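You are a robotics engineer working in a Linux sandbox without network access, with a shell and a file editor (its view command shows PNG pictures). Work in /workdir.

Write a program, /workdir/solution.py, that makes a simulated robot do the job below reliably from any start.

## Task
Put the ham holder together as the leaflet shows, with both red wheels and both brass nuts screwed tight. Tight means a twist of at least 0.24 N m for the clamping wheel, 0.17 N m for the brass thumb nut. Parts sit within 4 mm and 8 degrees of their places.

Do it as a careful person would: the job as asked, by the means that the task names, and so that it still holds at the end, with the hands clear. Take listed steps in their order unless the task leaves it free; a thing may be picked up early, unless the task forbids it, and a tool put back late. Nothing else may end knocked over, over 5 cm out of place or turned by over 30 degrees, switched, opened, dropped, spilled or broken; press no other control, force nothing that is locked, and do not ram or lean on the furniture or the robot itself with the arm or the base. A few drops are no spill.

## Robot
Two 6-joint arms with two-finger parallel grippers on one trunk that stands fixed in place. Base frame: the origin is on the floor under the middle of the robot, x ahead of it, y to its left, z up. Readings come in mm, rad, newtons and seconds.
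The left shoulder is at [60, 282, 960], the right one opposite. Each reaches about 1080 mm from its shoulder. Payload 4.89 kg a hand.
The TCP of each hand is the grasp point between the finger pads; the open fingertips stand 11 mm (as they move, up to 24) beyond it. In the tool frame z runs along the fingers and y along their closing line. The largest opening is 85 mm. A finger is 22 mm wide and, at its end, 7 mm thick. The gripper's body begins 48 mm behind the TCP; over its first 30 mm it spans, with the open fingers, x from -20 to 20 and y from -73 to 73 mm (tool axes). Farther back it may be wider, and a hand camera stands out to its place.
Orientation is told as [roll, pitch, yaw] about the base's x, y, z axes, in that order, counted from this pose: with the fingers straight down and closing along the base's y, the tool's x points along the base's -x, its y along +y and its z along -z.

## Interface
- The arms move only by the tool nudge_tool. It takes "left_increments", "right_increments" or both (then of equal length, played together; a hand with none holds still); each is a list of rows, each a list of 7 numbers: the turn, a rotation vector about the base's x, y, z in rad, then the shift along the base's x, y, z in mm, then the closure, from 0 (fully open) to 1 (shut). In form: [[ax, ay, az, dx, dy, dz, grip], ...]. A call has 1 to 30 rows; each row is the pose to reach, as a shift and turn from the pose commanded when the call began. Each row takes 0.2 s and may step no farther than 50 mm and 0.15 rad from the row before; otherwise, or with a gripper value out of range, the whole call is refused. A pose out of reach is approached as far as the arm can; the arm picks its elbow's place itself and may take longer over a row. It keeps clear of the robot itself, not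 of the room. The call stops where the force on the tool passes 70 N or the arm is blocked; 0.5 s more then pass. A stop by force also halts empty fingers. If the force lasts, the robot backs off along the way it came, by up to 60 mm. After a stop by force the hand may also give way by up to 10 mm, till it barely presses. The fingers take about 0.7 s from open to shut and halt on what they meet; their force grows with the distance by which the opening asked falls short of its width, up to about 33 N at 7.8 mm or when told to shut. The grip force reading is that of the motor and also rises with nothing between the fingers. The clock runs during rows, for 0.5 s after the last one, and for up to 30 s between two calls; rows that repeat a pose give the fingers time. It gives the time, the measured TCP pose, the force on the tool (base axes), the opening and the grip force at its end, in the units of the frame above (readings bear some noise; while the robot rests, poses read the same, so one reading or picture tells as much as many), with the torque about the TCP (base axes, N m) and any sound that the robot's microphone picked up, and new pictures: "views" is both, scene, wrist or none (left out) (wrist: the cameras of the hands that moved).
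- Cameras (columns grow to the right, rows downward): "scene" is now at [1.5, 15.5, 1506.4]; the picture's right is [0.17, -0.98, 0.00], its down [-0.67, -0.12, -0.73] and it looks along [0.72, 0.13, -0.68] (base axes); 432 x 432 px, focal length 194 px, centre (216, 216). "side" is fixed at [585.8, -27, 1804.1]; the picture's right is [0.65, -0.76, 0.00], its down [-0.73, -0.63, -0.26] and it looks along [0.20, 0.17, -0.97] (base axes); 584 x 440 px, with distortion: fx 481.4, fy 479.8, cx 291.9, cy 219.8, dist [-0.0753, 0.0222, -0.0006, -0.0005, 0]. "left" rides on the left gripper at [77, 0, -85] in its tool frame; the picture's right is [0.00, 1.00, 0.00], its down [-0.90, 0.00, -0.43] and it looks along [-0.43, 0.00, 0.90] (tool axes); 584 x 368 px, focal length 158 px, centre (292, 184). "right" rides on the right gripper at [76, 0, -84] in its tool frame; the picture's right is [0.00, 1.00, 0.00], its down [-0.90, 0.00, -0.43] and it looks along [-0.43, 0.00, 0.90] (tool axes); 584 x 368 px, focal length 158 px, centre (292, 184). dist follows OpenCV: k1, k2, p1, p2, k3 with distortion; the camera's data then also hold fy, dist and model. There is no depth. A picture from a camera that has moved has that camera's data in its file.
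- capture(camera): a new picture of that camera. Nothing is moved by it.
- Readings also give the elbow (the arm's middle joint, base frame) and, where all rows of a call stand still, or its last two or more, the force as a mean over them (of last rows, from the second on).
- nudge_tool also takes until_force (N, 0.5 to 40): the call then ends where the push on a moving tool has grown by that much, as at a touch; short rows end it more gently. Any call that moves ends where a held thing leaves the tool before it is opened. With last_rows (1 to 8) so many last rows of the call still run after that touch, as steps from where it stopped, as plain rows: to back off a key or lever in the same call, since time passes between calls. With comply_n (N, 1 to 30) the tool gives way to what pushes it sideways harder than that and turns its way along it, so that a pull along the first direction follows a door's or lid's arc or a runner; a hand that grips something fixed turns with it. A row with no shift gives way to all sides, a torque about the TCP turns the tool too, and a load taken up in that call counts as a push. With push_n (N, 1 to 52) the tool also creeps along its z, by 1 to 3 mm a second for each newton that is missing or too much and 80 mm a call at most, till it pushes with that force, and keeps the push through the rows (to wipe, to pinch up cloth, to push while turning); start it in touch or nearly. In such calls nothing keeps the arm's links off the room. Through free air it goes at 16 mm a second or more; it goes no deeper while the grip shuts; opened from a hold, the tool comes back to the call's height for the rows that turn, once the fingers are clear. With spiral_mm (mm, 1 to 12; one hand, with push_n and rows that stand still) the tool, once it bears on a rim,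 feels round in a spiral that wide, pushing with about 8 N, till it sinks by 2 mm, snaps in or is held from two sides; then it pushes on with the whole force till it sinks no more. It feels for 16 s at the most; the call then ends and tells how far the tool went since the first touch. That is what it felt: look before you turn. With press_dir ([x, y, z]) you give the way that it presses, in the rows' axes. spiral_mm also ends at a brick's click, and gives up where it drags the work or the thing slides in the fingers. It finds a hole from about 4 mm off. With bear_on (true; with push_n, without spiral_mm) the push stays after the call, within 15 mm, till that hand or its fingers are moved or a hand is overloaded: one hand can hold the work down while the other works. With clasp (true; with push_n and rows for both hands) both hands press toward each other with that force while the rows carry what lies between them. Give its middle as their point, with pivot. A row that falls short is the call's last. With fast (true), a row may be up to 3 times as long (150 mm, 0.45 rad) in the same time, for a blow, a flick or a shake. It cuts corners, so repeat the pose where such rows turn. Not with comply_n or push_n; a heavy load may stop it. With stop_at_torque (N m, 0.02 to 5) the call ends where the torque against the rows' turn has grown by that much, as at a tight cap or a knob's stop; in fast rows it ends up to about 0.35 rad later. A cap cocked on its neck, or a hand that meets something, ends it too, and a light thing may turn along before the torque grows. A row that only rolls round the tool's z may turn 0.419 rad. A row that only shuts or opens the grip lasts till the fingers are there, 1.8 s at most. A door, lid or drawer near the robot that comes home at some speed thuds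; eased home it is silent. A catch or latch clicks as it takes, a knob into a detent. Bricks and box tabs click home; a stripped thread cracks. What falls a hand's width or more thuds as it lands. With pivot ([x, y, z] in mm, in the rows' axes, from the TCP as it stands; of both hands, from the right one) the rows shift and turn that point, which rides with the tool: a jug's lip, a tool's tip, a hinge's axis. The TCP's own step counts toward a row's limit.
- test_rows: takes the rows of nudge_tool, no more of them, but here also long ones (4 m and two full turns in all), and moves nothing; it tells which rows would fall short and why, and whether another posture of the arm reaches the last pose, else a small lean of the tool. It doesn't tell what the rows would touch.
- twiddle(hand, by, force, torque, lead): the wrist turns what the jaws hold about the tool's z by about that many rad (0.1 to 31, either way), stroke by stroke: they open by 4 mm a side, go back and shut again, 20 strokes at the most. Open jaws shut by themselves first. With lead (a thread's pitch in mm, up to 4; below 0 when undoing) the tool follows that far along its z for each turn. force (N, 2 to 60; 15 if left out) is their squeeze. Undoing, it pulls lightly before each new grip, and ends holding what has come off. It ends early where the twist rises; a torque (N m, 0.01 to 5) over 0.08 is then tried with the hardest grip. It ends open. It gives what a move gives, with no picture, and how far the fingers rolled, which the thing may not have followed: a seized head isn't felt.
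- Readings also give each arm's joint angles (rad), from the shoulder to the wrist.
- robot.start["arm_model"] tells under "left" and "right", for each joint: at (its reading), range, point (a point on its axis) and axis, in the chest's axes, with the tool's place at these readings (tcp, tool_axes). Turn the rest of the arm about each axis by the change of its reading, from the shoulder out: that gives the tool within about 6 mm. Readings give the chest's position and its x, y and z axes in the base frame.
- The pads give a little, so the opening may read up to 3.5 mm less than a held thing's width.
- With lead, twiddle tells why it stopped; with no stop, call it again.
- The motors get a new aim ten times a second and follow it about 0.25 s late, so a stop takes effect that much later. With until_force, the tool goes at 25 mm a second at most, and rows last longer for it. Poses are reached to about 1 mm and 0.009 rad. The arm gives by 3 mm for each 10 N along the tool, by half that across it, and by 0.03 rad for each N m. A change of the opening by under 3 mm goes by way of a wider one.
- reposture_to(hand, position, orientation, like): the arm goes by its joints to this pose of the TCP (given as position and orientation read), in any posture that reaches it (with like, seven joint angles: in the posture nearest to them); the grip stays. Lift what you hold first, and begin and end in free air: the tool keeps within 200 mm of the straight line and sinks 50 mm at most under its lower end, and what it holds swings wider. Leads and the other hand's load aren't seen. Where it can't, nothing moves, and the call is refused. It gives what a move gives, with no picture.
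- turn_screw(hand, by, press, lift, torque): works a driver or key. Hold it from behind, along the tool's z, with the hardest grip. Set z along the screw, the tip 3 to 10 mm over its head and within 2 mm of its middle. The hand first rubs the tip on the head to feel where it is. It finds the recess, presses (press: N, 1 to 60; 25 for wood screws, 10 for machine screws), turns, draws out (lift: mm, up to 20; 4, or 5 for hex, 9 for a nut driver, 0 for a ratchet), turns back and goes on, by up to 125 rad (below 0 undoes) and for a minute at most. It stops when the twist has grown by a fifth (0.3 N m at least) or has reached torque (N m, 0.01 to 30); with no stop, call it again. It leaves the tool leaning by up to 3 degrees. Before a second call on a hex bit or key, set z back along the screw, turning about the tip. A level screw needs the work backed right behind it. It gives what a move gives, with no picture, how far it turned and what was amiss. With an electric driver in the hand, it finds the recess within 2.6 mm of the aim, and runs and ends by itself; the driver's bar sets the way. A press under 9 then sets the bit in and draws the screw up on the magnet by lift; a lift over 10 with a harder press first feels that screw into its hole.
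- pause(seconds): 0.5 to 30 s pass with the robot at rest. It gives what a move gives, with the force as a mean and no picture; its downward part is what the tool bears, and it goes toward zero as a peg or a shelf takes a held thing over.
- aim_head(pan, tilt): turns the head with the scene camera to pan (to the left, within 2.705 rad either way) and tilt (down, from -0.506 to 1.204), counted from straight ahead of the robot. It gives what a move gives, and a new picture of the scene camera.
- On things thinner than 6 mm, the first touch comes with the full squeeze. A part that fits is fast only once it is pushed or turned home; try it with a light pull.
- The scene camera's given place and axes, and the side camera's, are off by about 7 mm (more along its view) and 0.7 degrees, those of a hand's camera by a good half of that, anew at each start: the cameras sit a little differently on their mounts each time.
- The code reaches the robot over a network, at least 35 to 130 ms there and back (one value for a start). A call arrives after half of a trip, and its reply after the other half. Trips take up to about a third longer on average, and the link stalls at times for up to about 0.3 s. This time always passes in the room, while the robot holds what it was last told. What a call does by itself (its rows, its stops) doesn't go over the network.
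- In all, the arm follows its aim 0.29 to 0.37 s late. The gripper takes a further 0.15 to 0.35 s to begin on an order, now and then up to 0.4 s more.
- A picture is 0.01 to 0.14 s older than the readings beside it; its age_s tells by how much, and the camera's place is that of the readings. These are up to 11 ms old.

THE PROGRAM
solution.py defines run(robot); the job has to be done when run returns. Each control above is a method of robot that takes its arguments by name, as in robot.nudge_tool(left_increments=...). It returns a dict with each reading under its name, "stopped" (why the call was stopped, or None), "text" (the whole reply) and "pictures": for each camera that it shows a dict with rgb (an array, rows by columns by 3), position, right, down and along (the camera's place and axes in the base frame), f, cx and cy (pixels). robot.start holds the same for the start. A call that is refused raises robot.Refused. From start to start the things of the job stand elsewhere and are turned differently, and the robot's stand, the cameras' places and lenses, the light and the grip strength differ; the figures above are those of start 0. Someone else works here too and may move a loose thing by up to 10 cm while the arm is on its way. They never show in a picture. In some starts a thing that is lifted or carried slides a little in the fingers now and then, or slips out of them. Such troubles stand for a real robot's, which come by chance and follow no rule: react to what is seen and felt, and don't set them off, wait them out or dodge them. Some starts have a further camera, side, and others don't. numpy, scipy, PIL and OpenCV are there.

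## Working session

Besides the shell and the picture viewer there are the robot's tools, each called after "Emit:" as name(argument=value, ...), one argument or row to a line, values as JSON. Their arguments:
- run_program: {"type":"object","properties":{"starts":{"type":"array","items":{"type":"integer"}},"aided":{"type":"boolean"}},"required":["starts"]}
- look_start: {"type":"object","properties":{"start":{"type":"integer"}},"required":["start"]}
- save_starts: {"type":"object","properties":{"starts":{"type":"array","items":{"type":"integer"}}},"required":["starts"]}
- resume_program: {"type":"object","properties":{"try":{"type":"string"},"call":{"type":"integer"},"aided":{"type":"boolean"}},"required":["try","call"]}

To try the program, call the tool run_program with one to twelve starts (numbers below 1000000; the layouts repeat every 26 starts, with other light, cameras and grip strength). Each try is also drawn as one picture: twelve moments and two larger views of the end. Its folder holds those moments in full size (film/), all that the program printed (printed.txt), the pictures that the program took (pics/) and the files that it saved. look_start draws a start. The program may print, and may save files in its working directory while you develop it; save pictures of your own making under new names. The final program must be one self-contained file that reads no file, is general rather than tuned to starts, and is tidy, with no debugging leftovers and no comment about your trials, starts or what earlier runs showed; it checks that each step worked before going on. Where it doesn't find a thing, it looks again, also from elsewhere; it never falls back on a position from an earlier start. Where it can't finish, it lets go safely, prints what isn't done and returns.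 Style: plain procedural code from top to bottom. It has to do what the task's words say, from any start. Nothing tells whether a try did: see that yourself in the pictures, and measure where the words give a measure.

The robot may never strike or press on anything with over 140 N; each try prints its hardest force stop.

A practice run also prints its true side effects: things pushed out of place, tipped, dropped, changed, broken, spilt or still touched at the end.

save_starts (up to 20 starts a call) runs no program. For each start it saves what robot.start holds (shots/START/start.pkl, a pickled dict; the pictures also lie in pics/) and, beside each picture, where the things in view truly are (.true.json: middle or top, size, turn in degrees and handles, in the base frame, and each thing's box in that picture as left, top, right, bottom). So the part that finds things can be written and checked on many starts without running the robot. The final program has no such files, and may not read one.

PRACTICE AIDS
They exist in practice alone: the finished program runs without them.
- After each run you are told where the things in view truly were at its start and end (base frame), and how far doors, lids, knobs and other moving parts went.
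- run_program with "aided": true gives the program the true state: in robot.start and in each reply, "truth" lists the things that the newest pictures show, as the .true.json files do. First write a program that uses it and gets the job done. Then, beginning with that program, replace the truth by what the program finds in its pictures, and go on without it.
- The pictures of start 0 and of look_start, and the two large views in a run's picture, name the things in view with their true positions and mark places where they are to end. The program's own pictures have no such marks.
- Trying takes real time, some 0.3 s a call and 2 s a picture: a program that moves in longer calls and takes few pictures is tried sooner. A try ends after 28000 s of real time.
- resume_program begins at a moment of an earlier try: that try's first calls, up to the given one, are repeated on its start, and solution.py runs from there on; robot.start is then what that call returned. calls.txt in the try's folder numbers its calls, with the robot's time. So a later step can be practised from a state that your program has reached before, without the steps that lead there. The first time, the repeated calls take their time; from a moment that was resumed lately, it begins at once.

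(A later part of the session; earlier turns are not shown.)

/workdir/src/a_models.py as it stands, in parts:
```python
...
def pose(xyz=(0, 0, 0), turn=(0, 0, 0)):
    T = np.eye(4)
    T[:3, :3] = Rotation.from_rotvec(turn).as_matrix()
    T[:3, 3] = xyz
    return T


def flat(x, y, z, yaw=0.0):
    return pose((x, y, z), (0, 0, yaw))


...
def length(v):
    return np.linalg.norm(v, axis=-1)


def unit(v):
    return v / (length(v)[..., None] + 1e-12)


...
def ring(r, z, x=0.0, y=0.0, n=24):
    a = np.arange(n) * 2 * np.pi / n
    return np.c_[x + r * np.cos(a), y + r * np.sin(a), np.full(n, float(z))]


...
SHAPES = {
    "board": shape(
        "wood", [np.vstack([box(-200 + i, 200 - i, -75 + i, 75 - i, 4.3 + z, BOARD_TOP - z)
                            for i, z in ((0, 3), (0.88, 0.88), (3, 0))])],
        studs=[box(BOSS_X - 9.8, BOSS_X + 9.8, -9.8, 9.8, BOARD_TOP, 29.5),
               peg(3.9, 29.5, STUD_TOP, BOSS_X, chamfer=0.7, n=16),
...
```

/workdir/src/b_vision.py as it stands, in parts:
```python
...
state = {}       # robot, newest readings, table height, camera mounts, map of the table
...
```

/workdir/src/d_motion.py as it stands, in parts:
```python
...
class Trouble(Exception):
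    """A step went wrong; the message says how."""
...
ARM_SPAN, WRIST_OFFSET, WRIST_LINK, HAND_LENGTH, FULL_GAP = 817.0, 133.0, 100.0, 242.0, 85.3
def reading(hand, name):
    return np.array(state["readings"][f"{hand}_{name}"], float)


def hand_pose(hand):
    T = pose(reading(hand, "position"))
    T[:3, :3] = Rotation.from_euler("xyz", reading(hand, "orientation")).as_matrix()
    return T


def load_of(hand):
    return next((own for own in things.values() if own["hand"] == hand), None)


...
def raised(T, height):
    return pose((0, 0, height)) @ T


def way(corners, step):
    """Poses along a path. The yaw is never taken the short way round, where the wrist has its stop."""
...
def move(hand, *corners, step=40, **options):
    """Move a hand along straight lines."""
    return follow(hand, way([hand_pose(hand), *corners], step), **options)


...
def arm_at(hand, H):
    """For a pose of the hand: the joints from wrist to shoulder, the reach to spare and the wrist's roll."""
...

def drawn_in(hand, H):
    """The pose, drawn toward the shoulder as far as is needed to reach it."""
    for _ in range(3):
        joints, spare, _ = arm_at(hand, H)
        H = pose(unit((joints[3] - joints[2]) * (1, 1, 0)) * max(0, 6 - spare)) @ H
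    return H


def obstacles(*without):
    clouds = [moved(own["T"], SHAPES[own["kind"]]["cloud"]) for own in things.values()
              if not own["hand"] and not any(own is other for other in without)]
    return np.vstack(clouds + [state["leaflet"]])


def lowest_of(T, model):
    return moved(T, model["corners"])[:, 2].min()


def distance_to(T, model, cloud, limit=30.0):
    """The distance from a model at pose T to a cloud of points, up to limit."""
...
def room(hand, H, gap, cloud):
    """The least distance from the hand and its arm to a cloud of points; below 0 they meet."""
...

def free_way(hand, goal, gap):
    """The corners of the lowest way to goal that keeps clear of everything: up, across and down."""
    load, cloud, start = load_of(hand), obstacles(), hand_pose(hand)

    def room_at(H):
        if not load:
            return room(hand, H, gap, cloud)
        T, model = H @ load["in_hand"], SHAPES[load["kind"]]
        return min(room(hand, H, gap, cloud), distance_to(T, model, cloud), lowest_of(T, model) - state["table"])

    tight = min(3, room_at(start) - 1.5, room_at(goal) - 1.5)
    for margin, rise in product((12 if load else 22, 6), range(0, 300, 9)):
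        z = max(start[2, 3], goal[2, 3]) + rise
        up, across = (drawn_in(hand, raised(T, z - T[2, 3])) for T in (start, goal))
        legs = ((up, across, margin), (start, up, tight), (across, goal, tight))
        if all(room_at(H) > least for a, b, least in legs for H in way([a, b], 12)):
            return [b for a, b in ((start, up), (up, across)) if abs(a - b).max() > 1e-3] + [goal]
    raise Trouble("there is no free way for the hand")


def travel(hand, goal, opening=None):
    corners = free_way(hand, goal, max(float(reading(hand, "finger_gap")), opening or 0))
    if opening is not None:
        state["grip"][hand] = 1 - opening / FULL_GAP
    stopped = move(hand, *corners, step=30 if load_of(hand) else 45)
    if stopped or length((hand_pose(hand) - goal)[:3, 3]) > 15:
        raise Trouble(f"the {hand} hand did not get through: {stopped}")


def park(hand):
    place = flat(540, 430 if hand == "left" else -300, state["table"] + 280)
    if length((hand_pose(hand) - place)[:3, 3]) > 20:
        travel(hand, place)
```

```bash
cd /workdir && ls runs/032_start13 && for s in 7 12; do echo "=== $s"; grep -n -A60 '\] arm$' runs/032_start$s/trace.txt | cut -c1-170 | head -70; done
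```

```text
calls.log
calls.txt
cp_0.pkl
cp_1.pkl
cp_2.pkl
cp_3.pkl
cp_4.pkl
cp_5.pkl
cp_6.pkl
cp_7.pkl
cp_8.pkl
film
film.png
pics
printed.txt
solution.py
trace.txt
views.pkl
=== 7
170:[270 t=472 r=730] arm
171-[272 t=477 r=734]   seen 0.94 [-0.35  0.39 -0.  ] 0.86
172-[276 t=484 r=737]   gap 39.9 28.5 [-0.5 -0.3  0.4]
173-[277 t=484 r=738]   in fingers 0.93 [0.24 0.02 0.  ] 0.11
174-     >> nudge_tool {} | stopped in row 8 (left hand): the held thing left the tool; the commanded pose is now the measured one
175-[278 t=486 r=740] TROUBLE arm: it has slipped out of the fingers
176:[278 t=486 r=740] arm
177-[287 t=502 r=751]   search arm 0.92 [ 764.06 -138.16  739.62] [ 765.69 -155.68  739.62]
178-[290 t=511 r=756]   seen 0.97 [-0.27  0.62 -0.  ] 0.88
179-[294 t=518 r=760]   gap 40.2 29.0 [0.4 0.  0.4]
180-[295 t=518 r=761]   in fingers 0.98 [-0.04  0.17  0.  ] -0.01
181-[299 t=527 r=770]   hold 0.78 [-0.21 -0.3 ] free 0.91 2.07 [-0.64 -0.34  0.35] -1.44 40.2
182-[299 t=527 r=770]   assembly 0.97 [-0.3   0.12 -0.  ] -0.04
183-[301 t=529 r=772]   hover [-0.25  0.2  37.27] [0.11 0.02 0.06]
184-[303 t=531 r=775]   hold 0.77 [-0.08  0.11] free 0.91 1.95 [-0.49  0.01  0.05] -1.55 40.2
185-[303 t=531 r=775]   entered [-0.04 -0.99 32.17] 0.16
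186-[304 t=533 r=776]   push 32.17 [-1.   -0.3   1.1  -0.02  0.   -0.01]
187-[307 t=537 r=782]   push 19.19 [-0.9  -1.    0.8   0.01  0.02  0.  ]
188-[310 t=543 r=792]   push 13.7 [ 2.1  -2.4   4.8  -0.04  0.    0.08]
189-[313 t=546 r=800]   hold 0.48 [1.25 0.53] free 0.92 8.34 [ 2.87  0.22 -0.07] 7.51 40.2
190-[314 t=547 r=802]   push 17.08 [-0.4  -0.2   0.7  -0.04  0.02 -0.02]
191-[317 t=553 r=812]   push 16.41 [-2.2  -1.5   3.6   0.09  0.03 -0.02]
192-[320 t=557 r=817]   push 17.45 [ 0.    0.    0.8  -0.02  0.01 -0.01]
193-[323 t=562 r=825]   hold 0.76 [ 0.53 -0.01] free 0.96 2.65 [ 0.87 -0.08  0.3 ] 2.15 40.2
194-[324 t=563 r=828]   push 16.94 [-1.6   0.1   3.6   0.08  0.02  0.01]
195-[327 t=567 r=834]   push 17.67 [ 3.   -1.4  -0.9   0.07 -0.03  0.14]
196-[330 t=573 r=843]   push 17.04 [-0.1  -4.    2.1   0.02  0.   -0.01]
197-[333 t=576 r=848]   hold 0.85 [ 0.22 -0.  ] free 0.95 1.0 [ 0.18 -0.02 -0.3 ] -0.64 40.2
198-[334 t=577 r=850]   push 17.71 [ 2.6  -1.4  -0.7   0.11  0.01  0.13]
199-[336 t=582 r=858] TROUBLE arm: it sticks on its pin
200:[336 t=582 r=858] arm
201-[339 t=589 r=866]   hold 0.65 [0.28 0.05] free 0.95 3.32 [ 0.55  0.07 -1.19] 2.2 40.2
202-[341 t=592 r=869]   down [-0.7  -0.29  0.01]
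203-[344 t=596 r=872]   seen 0.98 [ 0.33 -0.59 -0.  ] 0.86
204-[350 t=605 r=879]   search arm 0.94 [915.64 263.12 739.62] [915.65 263.02 739.62]
205-[352 t=611 r=882]   seen 0.93 [-0.27  0.09 -0.  ] 0.88
206-[356 t=618 r=886]   gap 39.8 28.9 [ 0.  -0.6  0. ]
207-[357 t=618 r=887]   in fingers 0.8 [-0.22 -0.42  0.  ] 0.28
208-[360 t=623 r=892]   hold 0.75 [-0.12 -0.48] free 0.86 1.61 [-0.38 -0.69  0.07] -1.34 39.8
209-[360 t=623 r=892]   assembly 0.98 [-0.02  0.09 -0.  ] 0.0
210-[362 t=626 r=894]   hover [-0.44  0.21 38.17] [0.11 0.07 0.02]
211-[363 t=628 r=896]   blocked [-2.08  0.62 34.84]
212-     >> nudge_tool {'push_n': 8, 'spiral_mm': 4, 'press_dir': [0, 0, -1]} | stopped in row 2 (left hand): it sank and bears again, or is held from two sides; the comm
213-[365 t=633 r=904]   hold 0.24 [-1.29 -0.04] free 0.53 25.69 [0.21 0.14 5.66] 17.38 39.8
214-[365 t=633 r=904]   entered [-0.89 -0.99 14.42] 1.32
215-[366 t=635 r=907]   push 14.42 [-1.2   0.4   2.4   0.03  0.01  0.02]
216-[369 t=639 r=911]   push 17.74 [-1.1  -0.2   0.6  -0.04  0.01 -0.01]
217-[372 t=645 r=920]   push 14.01 [ 0.1   1.    7.1  -0.1  -0.01  0.02]
218-[375 t=648 r=925]   hold 0.25 [-1.51  0.18] free 0.48 24.54 [0.17 0.11 5.58] 16.18 39.8
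219-[376 t=650 r=928]   push 16.55 [-1.1   1.6   0.6  -0.01  0.04  0.01]
220-[379 t=656 r=938]   push 13.82 [-0.6   0.1   3.9  -0.04  0.02  0.06]
221-[382 t=659 r=945]   push 16.92 [-0.6  -0.6   0.4  -0.04 -0.02  0.01]
222-[385 t=664 r=956]   hold 0.25 [0.5  0.03] free 0.48 25.76 [ 1.78 -0.03  5.51] 16.9 39.8
223-[386 t=666 r=959]   push 13.94 [-1.1   0.9   5.2   0.03  0.    0.  ]
224-[389 t=670 r=966]   push 16.01 [-0.5  -0.3   2.3  -0.02  0.03  0.02]
225-[392 t=676 r=977]   push 13.33 [-1.1   0.8   6.5  -0.01  0.    0.  ]
226-[395 t=679 r=984]   hold 0.22 [-0.65  0.33] free 0.5 28.6 [11.71  0.01 -1.18] 20.77 39.8
227-[396 t=681 r=986]   push 16.12 [-1.7   1.4   1.1  -0.01  0.   -0.01]
228-[398 t=686 r=995] TROUBLE arm: it sticks on its pin
229:[398 t=686 r=995] arm
230-[401 t=693 r=1006]   hold 0.18 [-2.51  0.3 ] free 0.97 30.63 [11.07 -0.32 -2.3 ] 21.33 39.8
231-[403 t=697 r=1010]   down [ 0.27 -0.34  2.52]
232-[406 t=700 r=1013]   seen 0.98 [ 0.58 -0.87 -0.  ] 0.88
233-[412 t=709 r=1019]   search arm 0.95 [916.85 262.79 739.62] [916.99 262.51 739.62]
234-[414 t=715 r=1023]   seen 0.97 [-0.15  0.14 -0.  ] 0.87
235-[420 t=724 r=1028]   gap 39.9 28.4 [-1.1  0.5  0.9]
236-[421 t=724 r=1029]   in fingers 0.95 [ 0.01  0.3  -0.  ] 0.15
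237-[424 t=729 r=1035]   hold 0.76 [-0.38 -0.01] free 0.92 1.83 [-0.58 -0.19 -0.29] -1.34 39.9
238-[424 t=729 r=1035]   assembly 0.96 [ 0.12 -0.25 -0.  ] 0.01
239-[426 t=731 r=1037]   hover [ 0.16 -0.24 36.89] [ 0.07 -0.05  0.09]
=== 12
123:[204 t=390 r=615] arm
124-[206 t=395 r=619]   seen 0.97 [ 0.28  0.02 -0.  ] 0.87
125-[208 t=401 r=623]   gap 39.9 33.0 [-1.1  0.3  3.9]
126-[209 t=401 r=623]   in fingers 0.8 [-0.17 -0.26 -0.  ] -0.41
127-[213 t=410 r=634]   hold 0.47 [ 0.43 -0.67] free 0.79 5.23 [ 1.61 -0.47 -2.31] 2.85 39.9
128-[213 t=410 r=635]   assembly 0.85 [-0.07  0.1   0.  ] -0.01
129-[214 t=411 r=636]   hover [-0.27  0.07 38.23] [-0.12 -0.28  0.06]
130-[216 t=414 r=638]   hold 0.67 [-0.66 -0.04] free 0.74 2.89 [-0.01  0.15 -1.71] 1.11 39.9
131-[216 t=414 r=638]   entered [ 0.18 -0.42 30.93] 0.66
132-[217 t=415 r=639]   push 30.93 [ 0.9   1.    1.   -0.05 -0.04  0.02]
133-[220 t=420 r=646]   push 17.97 [ 0.5   0.9   0.7  -0.03 -0.08  0.02]
134-[223 t=426 r=655]   push 13.93 [ 0.1  -0.9   5.    0.   -0.05 -0.01]
135-[226 t=428 r=660]   hold 0.33 [-1.53 -0.37] free 0.74 10.2 [3.52 0.32 0.1 ] 6.91 39.9
136-[227 t=430 r=662]   push 17.12 [ 0.1   1.4   1.5  -0.01 -0.04 -0.01]
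137-[230 t=436 r=672]   push 16.19 [ 2.3  -2.3   5.7  -0.03 -0.08  0.03]
138-[233 t=440 r=677]   push 16.61 [-0.8  -0.5  -1.5   0.17  0.01 -0.11]
139-[236 t=444 r=687]   hold 0.67 [0.23 0.21] free 0.88 2.41 [ 0.5   0.06 -0.37] 2.03 39.9
140-[237 t=446 r=688]   push 16.29 [-0.3   0.2   4.    0.01 -0.01 -0.06]
141-[240 t=450 r=695]   push 16.69 [ 1.4  -2.   -0.2   0.08 -0.03  0.03]
142-[243 t=456 r=704]   push 16.12 [ 2.4  -2.    6.4  -0.02 -0.07  0.01]
143-[246 t=458 r=710]   hold 0.7 [-0.28 -0.28] free 0.72 1.85 [-0.58 -0.27  0.8 ] -1.05 39.9
144-[247 t=460 r=712]   push 16.11 [ 2.9   0.6  -0.6   0.12 -0.03  0.1 ]
145-[249 t=465 r=720] TROUBLE arm: it sticks on its pin
146:[249 t=465 r=720] arm
147-[252 t=472 r=729]   hold 0.66 [-0.18  0.1 ] free 0.7 1.62 [-0.37  0.05  0.69] -0.97 39.9
148-[254 t=475 r=732]   down [-0.02  0.75 -0.84]
149-[257 t=478 r=735]   seen 0.92 [ 0.12 -0.91 -0.  ] 0.86
150-[263 t=488 r=742]   search arm 0.91 [916.1  299.85 739.31] [916.29 300.01 739.31]
151-[265 t=494 r=747]   seen 0.86 [-0.31  0.25  0.  ] 0.87
152-[268 t=500 r=755]   gap 40.1 32.9 [-0.4  0.4  0.9]
153-[269 t=500 r=756]   in fingers 0.75 [ 0.08 -0.05 -0.  ] -0.27
154-[272 t=505 r=761]   hold 0.63 [-0.19 -0.34] free 0.7 1.34 [-0.06 -0.29 -0.92] -0.32 40.1
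155-[272 t=505 r=761]   assembly 0.86 [-0.24 -0.13  0.  ] -0.03
156-[273 t=507 r=762]   hover [-0.33 -0.4  37.38] [ 0.14 -0.19 -0.21]
157-[275 t=509 r=765]   hold 0.63 [ 0.23 -0.07] free 0.74 1.72 [-0.06 -0.04  0.05] -1.51 40.1
158-[275 t=509 r=765]   entered [-0.16  0.84 30.78] 0.26
159-[276 t=510 r=766]   push 30.78 [-0.6  -1.9   0.5  -0.01  0.   -0.03]
160-[278 t=514 r=770]   push 4.98 [-1.1  -1.1  -0.4  -0.02  0.02 -0.05]
161-[279 t=516 r=774]   bears True [-0.64  0.29 -0.08]
162-[282 t=519 r=777]   assembly 0.77 [0.1  0.02 0.  ] -0.01
163-[282 t=519 r=777]   placed 0.68 [-0.57  0.23 -0.  ] 0.91
164-[282 t=519 r=777] CHECKPOINT 6 282
165-[282 t=519 r=777] wheel 2
166-[284 t=527 r=785]   seen 0.9 [-0.15 -0.51  0.  ] 0.95
167-[287 t=532 r=788]   gap 34.0 33.1 [-0.2 -0.2  0. ]
168-[288 t=532 r=788]   in fingers 0.93 [-0.26  0.24  0.  ] -0.0
169-[291 t=536 r=793]   hold 0.9 [-0.52  0.11] free 0.87 3.22 [ 0.27  0.14 -1.88] -2.54 34.0
170-[291 t=536 r=793]   assembly 0.66 [-0.21 -0.01 -0.  ] -0.11
171-[292 t=538 r=794]   hover [-0.43  0.12 18.  ] [0.03 0.23 0.08]
172-[293 t=540 r=797]   blocked [ 0.21  0.47 13.9 ]
173-     >> nudge_tool {'push_n': 8, 'spiral_mm': 4, 'press_dir': [0, 0, -1]} | stopped in row 2 (left hand): it sank and bears again, or is held from two sides; the comm
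174-[294 t=547 r=807]   entered [-0.94  0.32  7.4 ] 0
175-[295 t=548 r=809]   push -0.1 [ 2.8   1.8   0.    0.05  0.06 -0.07]
176-[296 t=550 r=812]   bears True [-0.93  0.37  7.4 ]
177-[299 t=558 r=820]   stroke 32.01 False [ 0.61  0.02 -0.09] [-0.6  0.5  2.2] [0.01 0.01 0.08] 33.5
178-[302 t=568 r=831]   stroke 26.31 False [ 0.11  0.52 -0.23] [ 0.3 -3.8  3. ] [0.06 0.03 0.04] 33.3
179-[305 t=577 r=842]   stroke 20.6 False [ 0.11 -0.38  0.44] [-0.4  0.4  2.2] [0.04 0.01 0.02] 33.7
180-[308 t=586 r=851]   stroke 14.91 False [ 0.41  0.22 -0.3 ] [-4.6 -0.6  0.4] [ 0.05  0.01 -0.01] 34.0
181-[311 t=596 r=860]   stroke 9.21 False [-0.89 -0.08  0.37] [0.1 1.2 0.1] [ 0.   -0.03  0.01] 33.8
182-[314 t=605 r=871]   stroke 3.52 False [0.81 0.22 0.04] [ 0.  -1.1  0.2] [-0.01  0.    0.03] 34.2
183-[317 t=613 r=879]   stroke 1.0 False [-0.59 -0.28 -0.8 ] [ 4.3 -0.6  0.4] [0.11 0.09 0.07] 34.5
184-[320 t=620 r=888]   stroke -0.01 True [0.31 0.32 0.6 ] [ 0.6 -0.4  0.9] [-0.01  0.04 -0.14] 33.9
185-[321 t=622 r=890]   twist [0.12] 0.41 1.82 33.9
186-[322 t=623 r=892]   twist [0.15] 0.41 1.79 33.9
187-[323 t=624 r=894]   twist [0.12] 0.41 1.76 33.9
188-[324 t=625 r=896]   twist [0.19] 0.41 1.73 33.9
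189-[325 t=626 r=898]   twist [0.24] 0.4 1.7 33.9
190-[326 t=627 r=901]   twist [0.2] 0.4 1.67 33.9
191-[327 t=628 r=903]   twist [0.18] 0.4 1.64 33.9
192-[328 t=630 r=905]   twist [0.12] 0.39 1.61 33.5
```

```bash
cd /workdir && cat show.py pushes.py t11.py dev.py xc.py; ls; ls runs
```

```text
"""show.py run idx... : overlay of the state *after* fit (things at next capture not known) """
exec(open('dev.py').read())
def load_views(run):
    D,m=pickle.load(open(glob.glob('/workdir/runs/%03d_%s/views.pkl'%(int(run.split('s')[0]),'start'+run.split('s')[1] if 's' in run else '*'))[0],'rb'));state['mount']=m
    return D
def view_of(d,setup=True):
    if setup:
        things.clear();things.update(pickle.loads(d['things']));state['correction'],state['table']=pickle.loads(d['cal'])
    p=dict(d['pic'],rgb=cv2.imdecode(np.frombuffer(d['png'],np.uint8),-1))
    return make_view(d['cam'],p,d['gap'])
if __name__=='__main__':
    D=load_views(sys.argv[1]);ns=[int(a) for a in sys.argv[2:] if a.isdigit()];print([d['n'] for d in D])
    full='full' in sys.argv;ims=[]
    for d in D:
        if d['n'] in ns:
            v=view_of(d);k=2 if full else 3
            im=overlay(v,k) if 'raw' not in sys.argv else cv2.resize(v['rgb'].astype(np.uint8)[...,::-1],None,fx=k,fy=k,interpolation=cv2.INTER_CUBIC)
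            im=np.ascontiguousarray(im if full else im[100*k:310*k,192*k:392*k]);cv2.putText(im,str(d['n']),(5,25),0,.9,(255,255,255),2);ims.append(im)
    c=(2 if len(ims)>2 else 1) if full else 3
    while len(ims)%c and len(ims)>c: ims.append(ims[0]*0)
    im=np.vstack([np.hstack(ims[i:i+c]) for i in range(0,len(ims),c)])
    if im.shape[1]>1900: im=cv2.resize(im,None,fx=.75,fy=.75,interpolation=cv2.INTER_AREA)
    cv2.imwrite('v/a.png',im)
import sys,glob,re
part=sys.argv[1]
for f in sorted(sum([glob.glob(f'runs/{r}_*/trace.txt') for r in sys.argv[2:]],[])):
    cur=None;out=[]
    for l in open(f):
        m=re.match(r'\[\d+ t=\d+ r=\d+\] (\S+( \d)?)$',l.strip())
        if m: cur=m.group(1)
        if cur and cur.startswith(part):
            m=re.search(r'  push (\S+)',l)
            if m: out.append(str(round(float(m.group(1)))))
            if 'blocked' in l: out.append('BLK')
            if 'TROUBLE' in l: out.append('TR')
            if 'hover' in l: out.append('|')
    print(f.split('/')[1],' '.join(out))
exec(open('dev.py').read())
st,th,n=pickle.load(open(sys.argv[1],'rb'));state.update(st);things.update(th)
own=things['post'];print(own['T'][:3,3],np.degrees(yaw_of(own['T'])))
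cloud=obstacles(own)
print('leaflet',state['leaflet'].min(0),state['leaflet'].max(0))
model=SHAPES['post'];itself=moved(own['T'],model['cloud'])
for hand in HANDS:
  for g in SHIFTING_GRASPS['post']:
    H=own['T']@g['take']
    sp=min(spare_reach(hand,H),spare_reach(hand,H@g['back']))
    if sp>-25:
        print(hand,np.round(g['hold'][:3,3]),'tilt',round(np.degrees(tilt_of(H))),'tw',round(g['twist'],2),'yaw',round(np.degrees(yaw_of(H))),'spare',round(sp),'room',round(room(hand,H,g['opening'],cloud),1),'leaf',round(room(hand,H,g['opening'],state['leaflet']),1),'self',round(distance_to(H,hand_model(round(g['opening'])),itself),1))
"""offline helpers"""
import glob,pickle,time,json,sys
import numpy as np
np.set_printoptions(suppress=True,precision=2,linewidth=170)
exec(''.join(open(f).read() for f in sorted(glob.glob('/workdir/src/[a-y]_*.py'))))
KIND={'ham holder board':'board','fat dish':'dish','ham cradle':'cradle','wooden post':'post','dowel':'dowel','cross arm':'arm','hoof saddle':'saddle','clamp bar':'bar','clamping wheel':'wheel','brass thumb nut':'nut','dowel holder':'holder'}
def true_things(tr):
    out={}
    for t in tr:
        if t['name'] not in KIND: continue
        k=KIND[t['name']];n=k
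        if k in('wheel','nut'): n=k+('2' if k+'1' in out else '1')
        T=flat(*t['centre'][:2],t['foot_top_z'][0],np.radians(t['yaw']))
        if k=='arm':T=T@flat(10.5,0,0)
        out[n]=thing(k,T)
    return out
def init_from_start(st):
    state['mount']={};state['correction']={h:np.eye(4) for h in HANDS};state['table']=740.
    for h in HANDS:
        T=pose(st[h+'_position']);T[:3,:3]=Rotation.from_euler('xyz',st[h+'_orientation']).as_matrix()
        state['mount'][h]=inv(T)@camera_pose(st['pictures'][h])
def overlay(view,k=3,ts=None,fingers=False):
    im=cv2.resize(view['rgb'].clip(0,255).astype(np.uint8),None,fx=k,fy=k,interpolation=cv2.INTER_CUBIC)
    al=[t for t in things.values() if t['T'] is not None]
    for t in (ts or al):
        e,o=visible_edges(view,t,al)
        if len(e):
            for p,oo in zip(project(view,moved(t['T'],e[:,:3]))[0],o):
                cv2.circle(im,tuple(np.round((p+.5)*k-.5).astype(int)),1,(0,255,0) if oo else (0,255,255),-1)
    if fingers:
        for s in finger_solids(fingers):
            e=hull_edges(s,1.5);p,ok=project(view,moved(view['pose'],e[:,:3]))
            for q in p[ok]: cv2.circle(im,tuple(np.round((q+.5)*k-.5).astype(int)),1,(255,0,255),-1)
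    return np.ascontiguousarray(im[...,::-1])

def start_truth(s):
    seen={}
    for f in glob.glob(f'/workdir/shots/{s}/pics/*.true.json'):
        for t in json.load(open(f))['things']: seen[(t['name'],tuple(t['centre']))]=t
    return list(seen.values())
def trace(*w): print(*w)
P.pkl
P2.pkl
ba.py
build.py
cal0.pkl
dev.py
e1.py
e2.py
e3.py
free.pkl
hook.py
lay.py
meas.py
meas2.py
meas3.py
mont.py
pics
pushes.py
runs
shots
show.py
solution.py
sr.py
src
src_v1
start0
t1.py
t10.py
t11.py
t12.py
t13.py
t2.py
t3.py
t4.py
t5.py
t6.py
t7.py
t8.py
t9.py
tabmap.py
tri.py
up.py
v
x1.py
x10.py
x2.py
x3.py
x4.py
x5.py
x6.py
x7.py
x8.py
x9.py
xc.py
xlib.py
002_start1
004_start0
005_start0
006_start0
007_start0
008_start0
009_start0
010_start0
011_start1
011_start11
011_start12
011_start15
011_start2
011_start20
011_start21
011_start23
011_start4
011_start7
011_start8
011_start9
012_start2
012_start7
013_start0
014_start0
015_start0
016_start0
017_start0
018_start0
019_start0
020_start0
021_start0
022_start0
023_start0
024_start0
025_start0
026_start0
027_start0
028_start0
029_start0
030_start1
030_start2
030_start3
030_start4
030_start5
030_start6
030_start7
030_start9
031_start9
032_start10
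032_start11
032_start12
032_start13
032_start14
032_start2
032_start23
032_start3
032_start4
032_start7
032_start8
032_start9
033_start0
```

```bash
cd /workdir && for p in dish cradle wheel post dowel saddle bar nut; do echo "== $p"; python3 pushes.py $p 032 | sed 's/032_start//' | tr '\n' ';'; echo; done; grep -h -B1 -A3 blocked runs/032_*/trace.txt | grep -E 'hover|blocked|entered' | cut -c1-90 | head -60
```

```text
== dish
10 | 16 5;11 | 16 5;12 | 16 5;13 | 16 5;14 | 16 5;2 TR | 17 5;23 | 17 5;3 | 16 4;4 | 16 6;7 | 18 6;8 | 17 4;9 | 17 5;
== cradle
10 | 14 5;11 TR | 13 4;12 | 14 5 4;13 | 14 4;14 | 14 4;2 | 15 4;23 | 14 4;3 | 15 5;4 | 14 4;7 | 14 5;8 | 15 4;9 | 13 5;
== wheel
10 | 2 | BLK -1;11 | BLK 0 | 4;12 | 3 | BLK 0;13 | 2 | BLK 0;14 | 3 | 4;2 | 3 | BLK 0;23 | BLK 0;3 | BLK 0 TR TR TR TR TR TR TR TR;4 | BLK 0 | 3;7 | 4;8 | BLK 0 | 3;9 | 3;
== post
10 | 141 133 128 78 28 4;11 | 141 132 130 131 82 32 5;12 | 141 91 41 5;13 | 141 91 41 5 6;14 | 141 90 41 4;2 | 142 131 129 132 84 35 16 6;23 TR TR TR TR TR TR TR TR;3 | 142 133 129 78 29 4;4 | 140 90 40 4;7 | 141 132 129 131 82 32 5;8 | BLK 64 14 4 5 4 6 4 5 3 5;9 TR TR TR TR TR TR TR TR;
== dowel
10 | BLK 0;11 | BLK 0;12 | 13 3;13 | 12 5;14 | 13 4;2 | BLK 0;23 ;3 | BLK -3;4 | BLK 0;7 | BLK 0;8 | 13 14 6;9 ;
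== saddle
10 | 39 4;11 | BLK 0;12 TR | BLK | BLK TR TR TR TR TR TR TR;13 | 40 5;14 | 40 4;2 | BLK -1;23 ;3 ;4 | BLK 0;7 ;8 | BLK 0;9 ;
== bar
10 TR | 14 5;11 | BLK 0;12 ;13 | BLK -1 TR TR TR TR TR TR TR TR;14 | 14 5;2 | 15 6;23 ;3 ;4 | 15 4;7 ;8 | BLK 0;9 ;
== nut
10 | BLK -1 | BLK 0;11 | BLK 0 | 3;12 ;13 ;14 | BLK 0 | BLK 0;2 | 3 | 4 7 4 6 4 7;23 ;3 ;4 | BLK 0 | BLK -1;7 ;8 | BLK 1 | 3;9 ;
[206 t=384 r=576]   hover [-0.15 -0.38 18.2 ] [-0.11  0.03 -0.04]
[207 t=386 r=579]   blocked [ 0.35  0.72 14.9 ]
[208 t=389 r=583]   entered [0.05 0.38 0.  ] 0
[350 t=614 r=859]   hover [ 0.42  0.42 17.5 ] [-0.11 -0.   -0.28]
[351 t=615 r=861]   blocked [-0.58  0.82 13.4 ]
[352 t=633 r=889]   entered [-5.13 -1.73  6.79] 0
[478 t=850 r=1159]   hover [ 0.23 -0.07 15.4 ] [0.22 0.29 0.15]
[479 t=853 r=1162]   blocked [ 0.13  0.43 11.8 ]
[480 t=871 r=1206]   entered [-6.7  -0.38  4.71] 0
[548 t=1003 r=1423]   hover [ 0.41  0.49 15.3 ] [-0.06  0.29  0.29]
[549 t=1005 r=1426]   blocked [-0.25  0.49 11.7 ]
[550 t=1008 r=1433]   entered [-0.75  0.06  5.7 ] 0
[117 t=214 r=430]   hover [-0.09  0.32 16.9 ] [-0.12 -0.11 -0.25]
[118 t=215 r=432]   blocked [ 0.21  0.52 13.4 ]
[119 t=221 r=441]   entered [0.27 0.38 7.8 ] 0
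[226 t=428 r=657]   hover [ 0.   -0.27 18.5 ] [ 0.23 -0.12  0.  ]
[227 t=429 r=659]   blocked [-1.1  -0.67 15.  ]
[228 t=434 r=665]   entered [ 0.   -0.22 -0.39] 0
[357 t=658 r=939]   hover [ 0.09  0.2  46.6 ] [ 0.01 -0.13  0.07]
[358 t=660 r=941]   blocked [ 0.19 -0.1  41.9 ]
[360 t=670 r=964]   entered [-1.07 -1.96 -0.09] 0.24
[376 t=696 r=989]   hover [-0.3   0.25 20.8 ] [ 0.19  0.24 -0.27]
[377 t=698 r=991]   blocked [-0.04  0.08 17.8 ]
[379 t=717 r=1034]   entered [-0.75 -0.46 -0.5 ] 1.2
[394 t=741 r=1063]   hover [ 0.34  0.03 16.1 ] [ 0.17  0.17 -0.23]
[395 t=744 r=1066]   blocked [ 0.08  0.33 11.1 ]
[396 t=751 r=1084]   entered [-2.18 -1.28  5.52] 0
[292 t=538 r=794]   hover [-0.43  0.12 18.  ] [0.03 0.23 0.08]
[293 t=540 r=797]   blocked [ 0.21  0.47 13.9 ]
[294 t=547 r=807]   entered [-0.94  0.32  7.4 ] 0
[381 t=708 r=1006]   hover [ 0.11  0.22 46.6 ] [-0.15  0.06 -0.  ]
[382 t=710 r=1008]   blocked [ 0.21  0.32 43.7 ]
[384 t=716 r=1022]   entered [ 1.19  0.31 -0.29] 5.23
[390 t=725 r=1030]   hover [ 0.21  0.51 46.21] [ 0.3  -0.4   0.02]
[391 t=727 r=1033]   blocked [ 0.26  0.39 43.51]
[393 t=735 r=1052]   entered [ 1.72  1.44 35.76] 12.24
[313 t=539 r=729]   hover [ 0.17 -0.44 17.4 ] [0.18 0.01 0.16]
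[314 t=541 r=731]   blocked [ 0.77  0.76 13.8 ]
[315 t=543 r=736]   entered [0.17 0.28 7.3 ] 0
[414 t=714 r=953]   hover [-0.42  0.52 19.8 ] [-0.06  0.17 -0.36]
[415 t=716 r=956]   blocked [ 0.18 -0.18 15.5 ]
[417 t=735 r=1000]   entered [-3.53 -0.18 -1.2 ] 0.61
[372 t=676 r=988]   hover [-0.41 -1.03 15.4 ] [ 0.09 -0.13 -0.16]
[373 t=678 r=991]   blocked [-0.21 -0.43 12.2 ]
[374 t=682 r=1001]   entered [-0.83  0.36  6.2 ] 0
[506 t=884 r=1392]   hover [-0.15  0.14 15.2 ] [-0.3   0.2  -0.11]
[507 t=886 r=1394]   blocked [-0.35  0.44 11.7 ]
[508 t=893 r=1411]   entered [0.08 0.69 5.71] 0
[227 t=412 r=597]   hover [ 0.45 -0.13 18.3 ] [ 0.11 -0.23 -0.17]
[228 t=414 r=599]   blocked [ 2.05  0.37 16.  ]
[229 t=420 r=607]   entered [ 0.08 -0.7  -0.09] 0
[246 t=447 r=632]   hover [-0.55 -0.27 37.62] [ 0.01 -0.29 -0.36]
[247 t=450 r=635]   blocked [ 0.66 -1.22 35.15]
[249 t=454 r=642]   entered [ 1.01 -0.48 26.6 ] 20.29
[336 t=586 r=801]   hover [-0.08  0.15 17.59] [-0.35 -0.22  0.03]
[337 t=588 r=804]   blocked [-0.04 -0.55 13.99]
[338 t=591 r=809]   entered [-0.97 -0.11  7.3 ] 0
[408 t=725 r=985]   hover [-0.43  0.45 47.5 ] [-0.11 -0.03 -0.05]
[409 t=727 r=987]   blocked [-0.98 -0.06 43.6 ]
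[411 t=747 r=1033]   entered [-0.26  0.02 -0.99] 1.71
```

```bash
cd /workdir && for s in 2 4 8 10; do awk '/\] post$/{p=1} /\] dowel$/{p=0} p' runs/032_start$s/trace.txt | grep -E 'push|hold|bears|hover|placed' | cut -c1-140; echo; done
```

```text
[170 t=318 r=499]   hold 0.9 [ 0.1  -0.36] free 0.9 1.5 [-0.34 -0.34  0.73] -0.51 40.2
[187 t=347 r=524]   hold 0.82 [0.   0.06] free 0.84 0.78 [ 0.26  0.08 -0.67] -0.03 39.9
[188 t=349 r=525]   hover [ -0.37   0.05 147.  ] [-0.   -0.24 -0.05]
[190 t=351 r=528]   hold 0.81 [-0.21 -0.25] free 0.82 0.59 [-0.02 -0.25 -0.49] -0.04 39.9
[191 t=352 r=529]   push 142.3 [-0.3  -0.9  -1.6   0.    0.05 -0.02]
[194 t=357 r=534]   push 131.16 [-0.3  -3.1  -1.4  -0.28  0.01 -0.04]
[197 t=363 r=542]   push 129.32 [-0.3   0.4   5.4  -0.1   0.02 -0.02]
[200 t=365 r=546]   hold 0.72 [ 0.88 -0.07] free 0.86 2.8 [ 0.79 -0.06 -0.47] 1.31 39.9
[201 t=366 r=547]   push 132.32 [-0.3  -0.7  -0.1  -0.01  0.   -0.02]
[203 t=372 r=553]   push 83.71 [-0.9  -0.8  -1.8   0.06  0.06 -0.02]
[205 t=377 r=560]   push 35.11 [ 1.2  -6.7   3.5   0.04  0.04 -0.04]
[208 t=384 r=568]   push 16.07 [ 0.3  -2.7   0.1   0.08  0.03 -0.01]
[210 t=386 r=572]   push 5.6 [ 3.5  -5.3   2.9  -0.03  0.04  0.03]
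[211 t=389 r=575]   bears True [ 0.48 -0.99 -0.63]
[214 t=392 r=579]   placed 0.83 [-0.16  0.47 -0.  ] -0.43

[154 t=306 r=548]   hold 0.92 [-0.25 -0.25] free 0.95 1.51 [ 0.1  -0.27 -0.37] 0.77 39.9
[167 t=328 r=567]   hold 0.26 [ 0.36 -0.39] free 0.84 6.46 [-0.23  0.14 -5.05] -1.32 39.8
[168 t=329 r=568]   hover [  0.26  -0.08 148.25] [ 0.19 -0.25 -0.03]
[170 t=331 r=571]   hold 0.82 [-0.37  0.06] free 0.82 0.34 [-0.17  0.06 -0.25] 0.05 39.8
[171 t=333 r=573]   push 140.15 [ 0.2  -0.5   0.2   0.01  0.01 -0.01]
[173 t=338 r=576]   push 89.65 [ 0.1  -0.3   0.4  -0.01  0.    0.01]
[175 t=343 r=581]   push 39.95 [ 0.6  -0.1  -0.2  -0.03  0.04  0.03]
[177 t=348 r=585]   push 4.05 [ 0.   -0.4  -0.3   0.03  0.04 -0.01]
[178 t=350 r=587]   bears True [ 0.07 -0.13  0.05]
[181 t=353 r=591]   placed 0.73 [ 0.09  0.42 -0.  ] 0.03

[162 t=330 r=550]   hold 0.89 [0.21 0.32] free 0.93 1.85 [ 0.02  0.32 -0.53] -0.95 40.0
[177 t=357 r=575]   hold 0.82 [0.22 0.17] free 0.86 0.73 [ 0.53  0.09 -0.54] 0.11 40.2
[180 t=360 r=578]   hover [ -0.34   0.21 147.8 ] [ 0.   -0.    0.28]
     >> nudge_tool {'push_n': 8, 'spiral_mm': 4, 'press_dir': [0, 0, -1]} | 
[183 t=374 r=594]   hold 0.77 [-0.34  0.07] free 0.85 1.01 [ 0.12  0.08 -0.81] -0.04 40.2
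[184 t=375 r=595]   push 64.13 [ 0.   -0.7   1.1  -0.04 -0.03 -0.04]
[186 t=380 r=602]   push 14.22 [ 0.   -0.5   0.2   0.02  0.05 -0.04]
[188 t=383 r=605]   push 3.73 [ 0.2  -0.3  -0.7   0.01  0.05 -0.09]
[189 t=384 r=607]   bears True [ 0.27 -0.6   2.02]
[191 t=386 r=610]   push 4.51 [ 0.7  -2.5  -2.6  -0.16  0.23 -0.33]
[192 t=388 r=612]   bears True [-0.28 -0.48  4.05]
[194 t=392 r=618]   push 4.03 [ 1.1  -0.4   3.3  -0.04  0.39 -0.55]
[195 t=394 r=620]   bears True [-0.27 -0.38  3.85]
[197 t=395 r=623]   hold 0.76 [0.25 0.32] free 0.81 0.9 [ 0.51  0.26 -0.57] -0.14 40.2
[198 t=397 r=626]   push 6.03 [-2.8  -2.   -0.9  -0.03  0.25 -0.15]
[199 t=399 r=628]   bears True [-0.87 -0.3   3.95]
[201 t=403 r=634]   push 3.51 [-0.6  -1.2   1.   -0.08  0.35 -0.08]
[202 t=405 r=637]   bears True [-1.3   0.09  1.62]
[204 t=407 r=640]   push 5.11 [-2.7   0.4  -0.7   0.03  0.37 -0.55]
[205 t=409 r=642]   bears True [-1.49 -0.39  5.02]
[207 t=412 r=648]   hold 0.73 [ 0.1  -0.08] free 0.79 1.11 [ 0.37 -0.19 -0.57] -0.25 40.2
[208 t=414 r=650]   push 3.32 [-3.8  -0.6   0.7  -0.08  0.41 -0.65]
[209 t=416 r=652]   bears True [-1.25 -0.7   2.93]
[211 t=418 r=656]   push 4.75 [-0.9  -4.1   0.   -0.15  0.56  0.13]
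[212 t=420 r=659]   bears False [ 0.14 -0.26  0.45]
[215 t=424 r=663]   placed 0.72 [-0.03  0.54 -0.  ] 0.48

[155 t=300 r=490]   hold 0.97 [-0.26  0.12] free 0.98 0.62 [-0.09  0.12 -0.36] 0.11 40.0
[173 t=329 r=515]   hold 0.82 [-0.38  0.08] free 0.84 0.62 [-0.18  0.02 -0.42] -0.07 39.8
[177 t=333 r=519]   hover [  0.41  -0.51 147.2 ] [ 0.06  0.12 -0.16]
[179 t=335 r=523]   hold 0.82 [0.05 0.33] free 0.8 0.98 [ 0.43  0.12 -0.82] -0.0 39.8
[180 t=336 r=523]   push 141.19 [1.   0.1  1.   0.02 0.   0.02]
[183 t=341 r=529]   push 133.09 [ 0.    0.    1.3   0.01 -0.04  0.03]
[186 t=347 r=537]   push 128.49 [ 0.   -0.2   0.7   0.    0.01  0.05]
[188 t=352 r=544]   push 77.68 [-0.2  -0.4   0.9  -0.01  0.    0.  ]
[190 t=357 r=550]   push 27.88 [-0.4  -0.1   1.1   0.03  0.03 -0.02]
[192 t=361 r=554]   push 3.68 [ 0.2   1.8  -0.4   0.01 -0.03  0.04]
[193 t=363 r=557]   bears False [ 0.14  0.82 -0.1 ]
[196 t=366 r=561]   placed 0.74 [ 0.18  0.64 -0.  ] 0.36
```

```bash
cd /workdir && for s in 9 23; do echo == $s; python3 t11.py runs/032_start$s/cp_3.pkl | awk '$0 !~ /spare -/' | head -30; awk '/\] post$/{p=1} p' runs/032_start$s/trace.txt | cut -c1-150 | head -24; done
```

```text
== 9
[1061.99  -80.54  739.18] -82.33923273820636
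leaflet [988.    12.   751.09] [1231.    453.   1039.09]
right [38.  0. 74.] tilt 46 tw -0.99 yaw -139 spare 16 room 30.0 leaf 30.0 self 3.4
right [38.  0. 74.] tilt 46 tw -0.88 yaw -133 spare 9 room 30.0 leaf 30.0 self 4.7
right [41.  0. 71.] tilt 57 tw -0.99 yaw -139 spare 27 room 30.0 leaf 30.0 self 4.5
right [41.  0. 71.] tilt 57 tw -0.88 yaw -133 spare 18 room 30.0 leaf 30.0 self 7.2
right [41.  0. 71.] tilt 57 tw -0.77 yaw -126 spare 8 room 30.0 leaf 30.0 self 8.9
[140 t=260 r=444] post
[143 t=265 r=448]   assembly 0.78 [ 0.65 -0.32 -0.  ] 0.04
[143 t=265 r=449]  shift right [1061.99  -80.54] [862.  66.] [ 57.3  -44.12]
[146 t=276 r=458]   seen 0.98 [0.16 1.57 0.  ] 0.93
[146 t=276 r=458]   flipped 0.82
[150 t=283 r=463]   gap 42.3 35.7 [-0.5 -0.3  2.4]
[151 t=283 r=464]   in fingers 0.1 [-1.19  2.14  0.  ] 0.75
[151 t=283 r=464] TROUBLE post: it does not sit in the fingers as it should
[151 t=283 r=464] post
[154 t=289 r=468] TROUBLE post: the right hand did not get through: it fell short
[154 t=289 r=468] post
[156 t=292 r=471] TROUBLE post: the right hand did not get through: None
[156 t=292 r=471] post
[158 t=296 r=474] TROUBLE post: the right hand did not get through: None
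[158 t=296 r=474] post
[160 t=299 r=476] TROUBLE post: the right hand did not get through: None
[160 t=299 r=476] post
[161 t=300 r=478] TROUBLE post: the right hand did not get through: None
[161 t=300 r=478] post
[162 t=302 r=479] TROUBLE post: the right hand did not get through: None
[162 t=302 r=479] post
[163 t=303 r=480] TROUBLE post: the right hand did not get through: None
Traceback (most recent call last):
  File "solution.py", line 1654, in run
== 23
[1042.31 -124.1   739.23] -74.58980618893008
leaflet [1087.    66.   751.2] [1231.   489.  1039.2]
right [38.  0. 74.] tilt 46 tw -0.99 yaw -131 spare 32 room 30.0 leaf 30.0 self 3.4
right [38.  0. 74.] tilt 46 tw -0.88 yaw -125 spare 22 room 30.0 leaf 30.0 self 4.7
right [38.  0. 74.] tilt 46 tw -0.77 yaw -119 spare 10 room 29.5 leaf 30.0 self 7.6
right [41.  0. 71.] tilt 57 tw -0.99 yaw -131 spare 41 room 27.9 leaf 30.0 self 4.5
right [41.  0. 71.] tilt 57 tw -0.88 yaw -125 spare 30 room 23.1 leaf 30.0 self 7.2
right [41.  0. 71.] tilt 57 tw -0.77 yaw -119 spare 18 room 18.7 leaf 30.0 self 8.9
right [41.  0. 71.] tilt 57 tw -0.66 yaw -112 spare 4 room 26.3 leaf 30.0 self 9.7
right [-38.   0.  74.] tilt 46 tw 0.88 yaw 156 spare 6 room 29.5 leaf 30.0 self 4.7
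right [-38.   0.  74.] tilt 46 tw 0.99 yaw 162 spare 18 room 30.0 leaf 30.0 self 2.7
right [-41.   0.  71.] tilt 57 tw 0.88 yaw 156 spare 9 room 9.3 leaf 30.0 self 7.7
right [-41.   0.  71.] tilt 57 tw 0.99 yaw 162 spare 23 room 4.8 leaf 30.0 self 4.7
[150 t=290 r=445] post
[153 t=295 r=450]   assembly 0.84 [-1.22  0.11 -0.  ] -0.06
[153 t=295 r=451]  shift right [1042.31 -124.1 ] [862.  66.] [ 57.3  -37.82]
[156 t=306 r=459]   seen 0.98 [-1.08  1.76  0.  ] 0.9
[156 t=306 r=459]   flipped 0.81
[159 t=313 r=465]   gap 40.4 23.2 [-0.5 -0.2  0.3]
[160 t=313 r=466]   in fingers 0.44 [-2.21  0.74  0.  ] 3.62
[160 t=313 r=466] TROUBLE post: it does not sit in the fingers as it should
[160 t=313 r=466] post
[163 t=319 r=471] TROUBLE post: the right hand did not get through: None
[163 t=319 r=471] post
[165 t=323 r=473] TROUBLE post: the right hand did not get through: None
[165 t=323 r=473] post
[167 t=327 r=476] TROUBLE post: the right hand did not get through: None
[167 t=327 r=476] post
[169 t=331 r=479] TROUBLE post: the right hand did not get through: None
[169 t=331 r=479] post
[170 t=332 r=480] TROUBLE post: the right hand did not get through: None
[170 t=332 r=480] post
[171 t=333 r=480] TROUBLE post: the right hand did not get through: None
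[171 t=333 r=480] post
[172 t=334 r=481] TROUBLE post: the right hand did not get through: None
Traceback (most recent call last):
  File "solution.py", line 1654, in run
```

```bash
cd /workdir && rm -rf src_v2 && cp -r src src_v2 && python3 - <<'EOF'
import re
p='src/d_motion.py';s=open(p).read()
old=s[s.index('def drawn_in'):s.index('def obstacles')]
new='''def drawn_in(hand, H):
    """The pose, drawn toward the shoulder as far as is needed to reach it."""
    for _ in range(3):
        joints, spare, _ = arm_at(hand, H)
        if spare >= 6:
            break
        H = pose(unit((joints[3] - joints[2]) * (1, 1, 0)) * (6 - spare)) @ H
    return H


'''
s=s.replace(old,new)
old=s[s.index('def free_way'):s.index('def park')]
new='''def free_way(hand, goal, gap):
    """The corners of the lowest way to goal that keeps clear of everything: out, up, across and down."""
    load, cloud, start = load_of(hand), obstacles(), hand_pose(hand)

    def room_at(H):
        if not load:
            return room(hand, H, gap, cloud)
        T, model = H @ load["in_hand"], SHAPES[load["kind"]]
        return min(room(hand, H, gap, cloud), distance_to(T, model, cloud), lowest_of(T, model) - state["table"])

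    def clear(a, b, least):
        return all(room_at(drawn_in(hand, H)) > least for H in way([a, b], 12))

    tight = min(3, room_at(start) - 1.5, room_at(goal) - 1.5)
    exits = [start, start @ flat(0, 0, 45)] + [pose(step) @ start for r in (25, 50, 90) for step in ring(r, 8, n=8)]
    for out in exits:
        if out is not start and not clear(start, out, tight):
            continue
        for margin, rise in product((20 if load else 22, 6), range(0, 300, 9)):
            z = max(out[2, 3], goal[2, 3]) + rise
            up, across = (raised(T, z - T[2, 3]) for T in (out, goal))
            if room_at(drawn_in(hand, up)) > margin and clear(across, up, margin) and clear(out, up, tight) \\
                    and clear(across, goal, tight):
                corners = [start, out, up, across, goal]
                return [b for a, b in zip(corners, corners[1:]) if abs(a - b).max() > 1e-3]
    raise Trouble("there is no free way for the hand")


def travel(hand, goal, opening=None):
    """Take a hand to goal, or as near to it as the arm reaches."""
    corners = free_way(hand, goal, max(float(reading(hand, "finger_gap")), opening or 0))
    if opening is not None:
        state["grip"][hand] = 1 - opening / FULL_GAP
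    poses = [drawn_in(hand, H) for H in way([hand_pose(hand), *corners], 30 if load_of(hand) else 40)]
    stopped = move(hand, *poses, step=48)
    if stopped or length((hand_pose(hand) - drawn_in(hand, goal))[:3, 3]) > 15:
        raise Trouble(f"the {hand} hand did not get through")


'''
s=s.replace(old,new)
open(p,'w').write(s)
EOF
grep -n "did not get through\|no free way" runs/032*/trace.txt | awk -F: '{print $1}' | uniq -c; awk '/\] wheel 2$/{p=1} p' runs/032_start3/trace.txt | head -20 | cut -c1-160;  awk '/\] saddle$/{p=1} p' runs/032_start12/trace.txt | head -30 | cut -c1-190
```

```text
      6 runs/032_start12/trace.txt
      7 runs/032_start23/trace.txt
      8 runs/032_start3/trace.txt
      7 runs/032_start9/trace.txt
[315 t=576 r=775] wheel 2
[315 t=576 r=779]  shift left [747.31 298.  ] [700. 408.] [20.  0.]
[318 t=590 r=788]   seen 0.95 [-0.17  0.17  0.  ] 0.92
[320 t=595 r=792]   gap 33.7 25.6 [ 0.6 -0.3 -0.1]
[321 t=595 r=793]   in fingers 0.91 [ 0.08  0.13 -0.  ] -0.0
[321 t=595 r=796] TROUBLE wheel 2: there is no free way for the hand
[321 t=595 r=796] wheel 2
[321 t=595 r=801] TROUBLE wheel 2: there is no free way for the hand
[321 t=595 r=801] wheel 2
[321 t=595 r=804] TROUBLE wheel 2: there is no free way for the hand
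[321 t=595 r=804] wheel 2
[321 t=595 r=808] TROUBLE wheel 2: there is no free way for the hand
[321 t=595 r=808] wheel 2
[321 t=595 r=813] TROUBLE wheel 2: there is no free way for the hand
[321 t=595 r=813] wheel 2
[321 t=595 r=817] TROUBLE wheel 2: there is no free way for the hand
[321 t=595 r=817] wheel 2
[321 t=595 r=821] TROUBLE wheel 2: there is no free way for the hand
[321 t=595 r=821] wheel 2
[321 t=595 r=825] TROUBLE wheel 2: there is no free way for the hand
[356 t=662 r=970] saddle
[358 t=666 r=974]   seen 0.03 [ 5.99 -1.26  0.  ] 0.0
[358 t=666 r=974] TROUBLE saddle: it is not where it was
[358 t=666 r=974] saddle
[366 t=681 r=983]   search saddle 0.87 [724.71 -66.2  739.31] [ 699.46 -127.35  739.31]
[369 t=689 r=987]   seen 0.99 [0.17 0.23 0.  ] 0.92
[373 t=695 r=991]   gap 27.9 33.0 [ 0.1 -1.  -1. ]
[374 t=695 r=992]   in fingers 0.98 [-0.33  0.35 -0.  ] -0.01
[378 t=705 r=1003]   hold 0.97 [ 0.05 -0.22] free 0.97 0.67 [ 0.   -0.22 -0.26] -0.3 27.9
[378 t=705 r=1004]   assembly 0.87 [-0.1   0.07  0.  ] -0.0
[381 t=708 r=1006]   hover [ 0.11  0.22 46.6 ] [-0.15  0.06 -0.  ]
[382 t=710 r=1008]   blocked [ 0.21  0.32 43.7 ]
     >> nudge_tool {'push_n': 8, 'spiral_mm': 4, 'press_dir': [0, 0, -1]} | stopped in row 2 (left hand): it sank and bears again, or is held from two sides; the commanded pose is now the me
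[384 t=716 r=1022]   hold 0.66 [-0.53  0.02] free 0.93 5.13 [-1.4   0.23 -0.06] -3.81 27.9
[384 t=716 r=1022]   entered [ 1.19  0.31 -0.29] 5.23
[387 t=721 r=1027]   hold 0.96 [-0.18 -0.46] free 0.95 0.46 [-0.21 -0.47  0.37] -0.06 27.9
[387 t=721 r=1027]   assembly 0.87 [ 0.04 -0.04  0.  ] 0.02
[390 t=725 r=1030]   hover [ 0.21  0.51 46.21] [ 0.3  -0.4   0.02]
[391 t=727 r=1033]   blocked [ 0.26  0.39 43.51]
     >> nudge_tool {'push_n': 8, 'spiral_mm': 4, 'press_dir': [0, 0, -1]} | stopped in row 2 (left hand): it sank and bears again, or is held from two sides; the commanded pose is now the me
[393 t=735 r=1052]   hold 0.34 [-1.35  0.63] free 0.91 12.12 [-2.89  0.14  0.66] -8.55 27.9
[393 t=735 r=1052]   entered [ 1.72  1.44 35.76] 12.24
[396 t=738 r=1059]   hold 0.57 [-0.48  0.16] free 0.9 7.89 [-2.26 -0.23 -0.55] -5.44 27.9
[396 t=738 r=1059]   assembly 0.57 [-0.15 -0.16  0.  ] -0.06
[396 t=738 r=1059] TROUBLE saddle: it has shifted too far in the fingers
[396 t=738 r=1059] saddle
     >> nudge_tool {} | stopped in row 15 (left hand): the force on the tool passed its limit at 70 N (the readings are from after the stop); the commanded pose is now the measured one
[398 t=744 r=1069] TROUBLE saddle: the left hand did not get through: stopped in row 15 (left hand): the force on the tool passed its limit at 70 N (the readings are from after the stop); th
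[398 t=744 r=1069] saddle
     >> nudge_tool {} | stopped in row 5 (left hand): the force on the tool passed its limit at 70 N (the readings are from after the stop); the commanded pose is now the measured one
```

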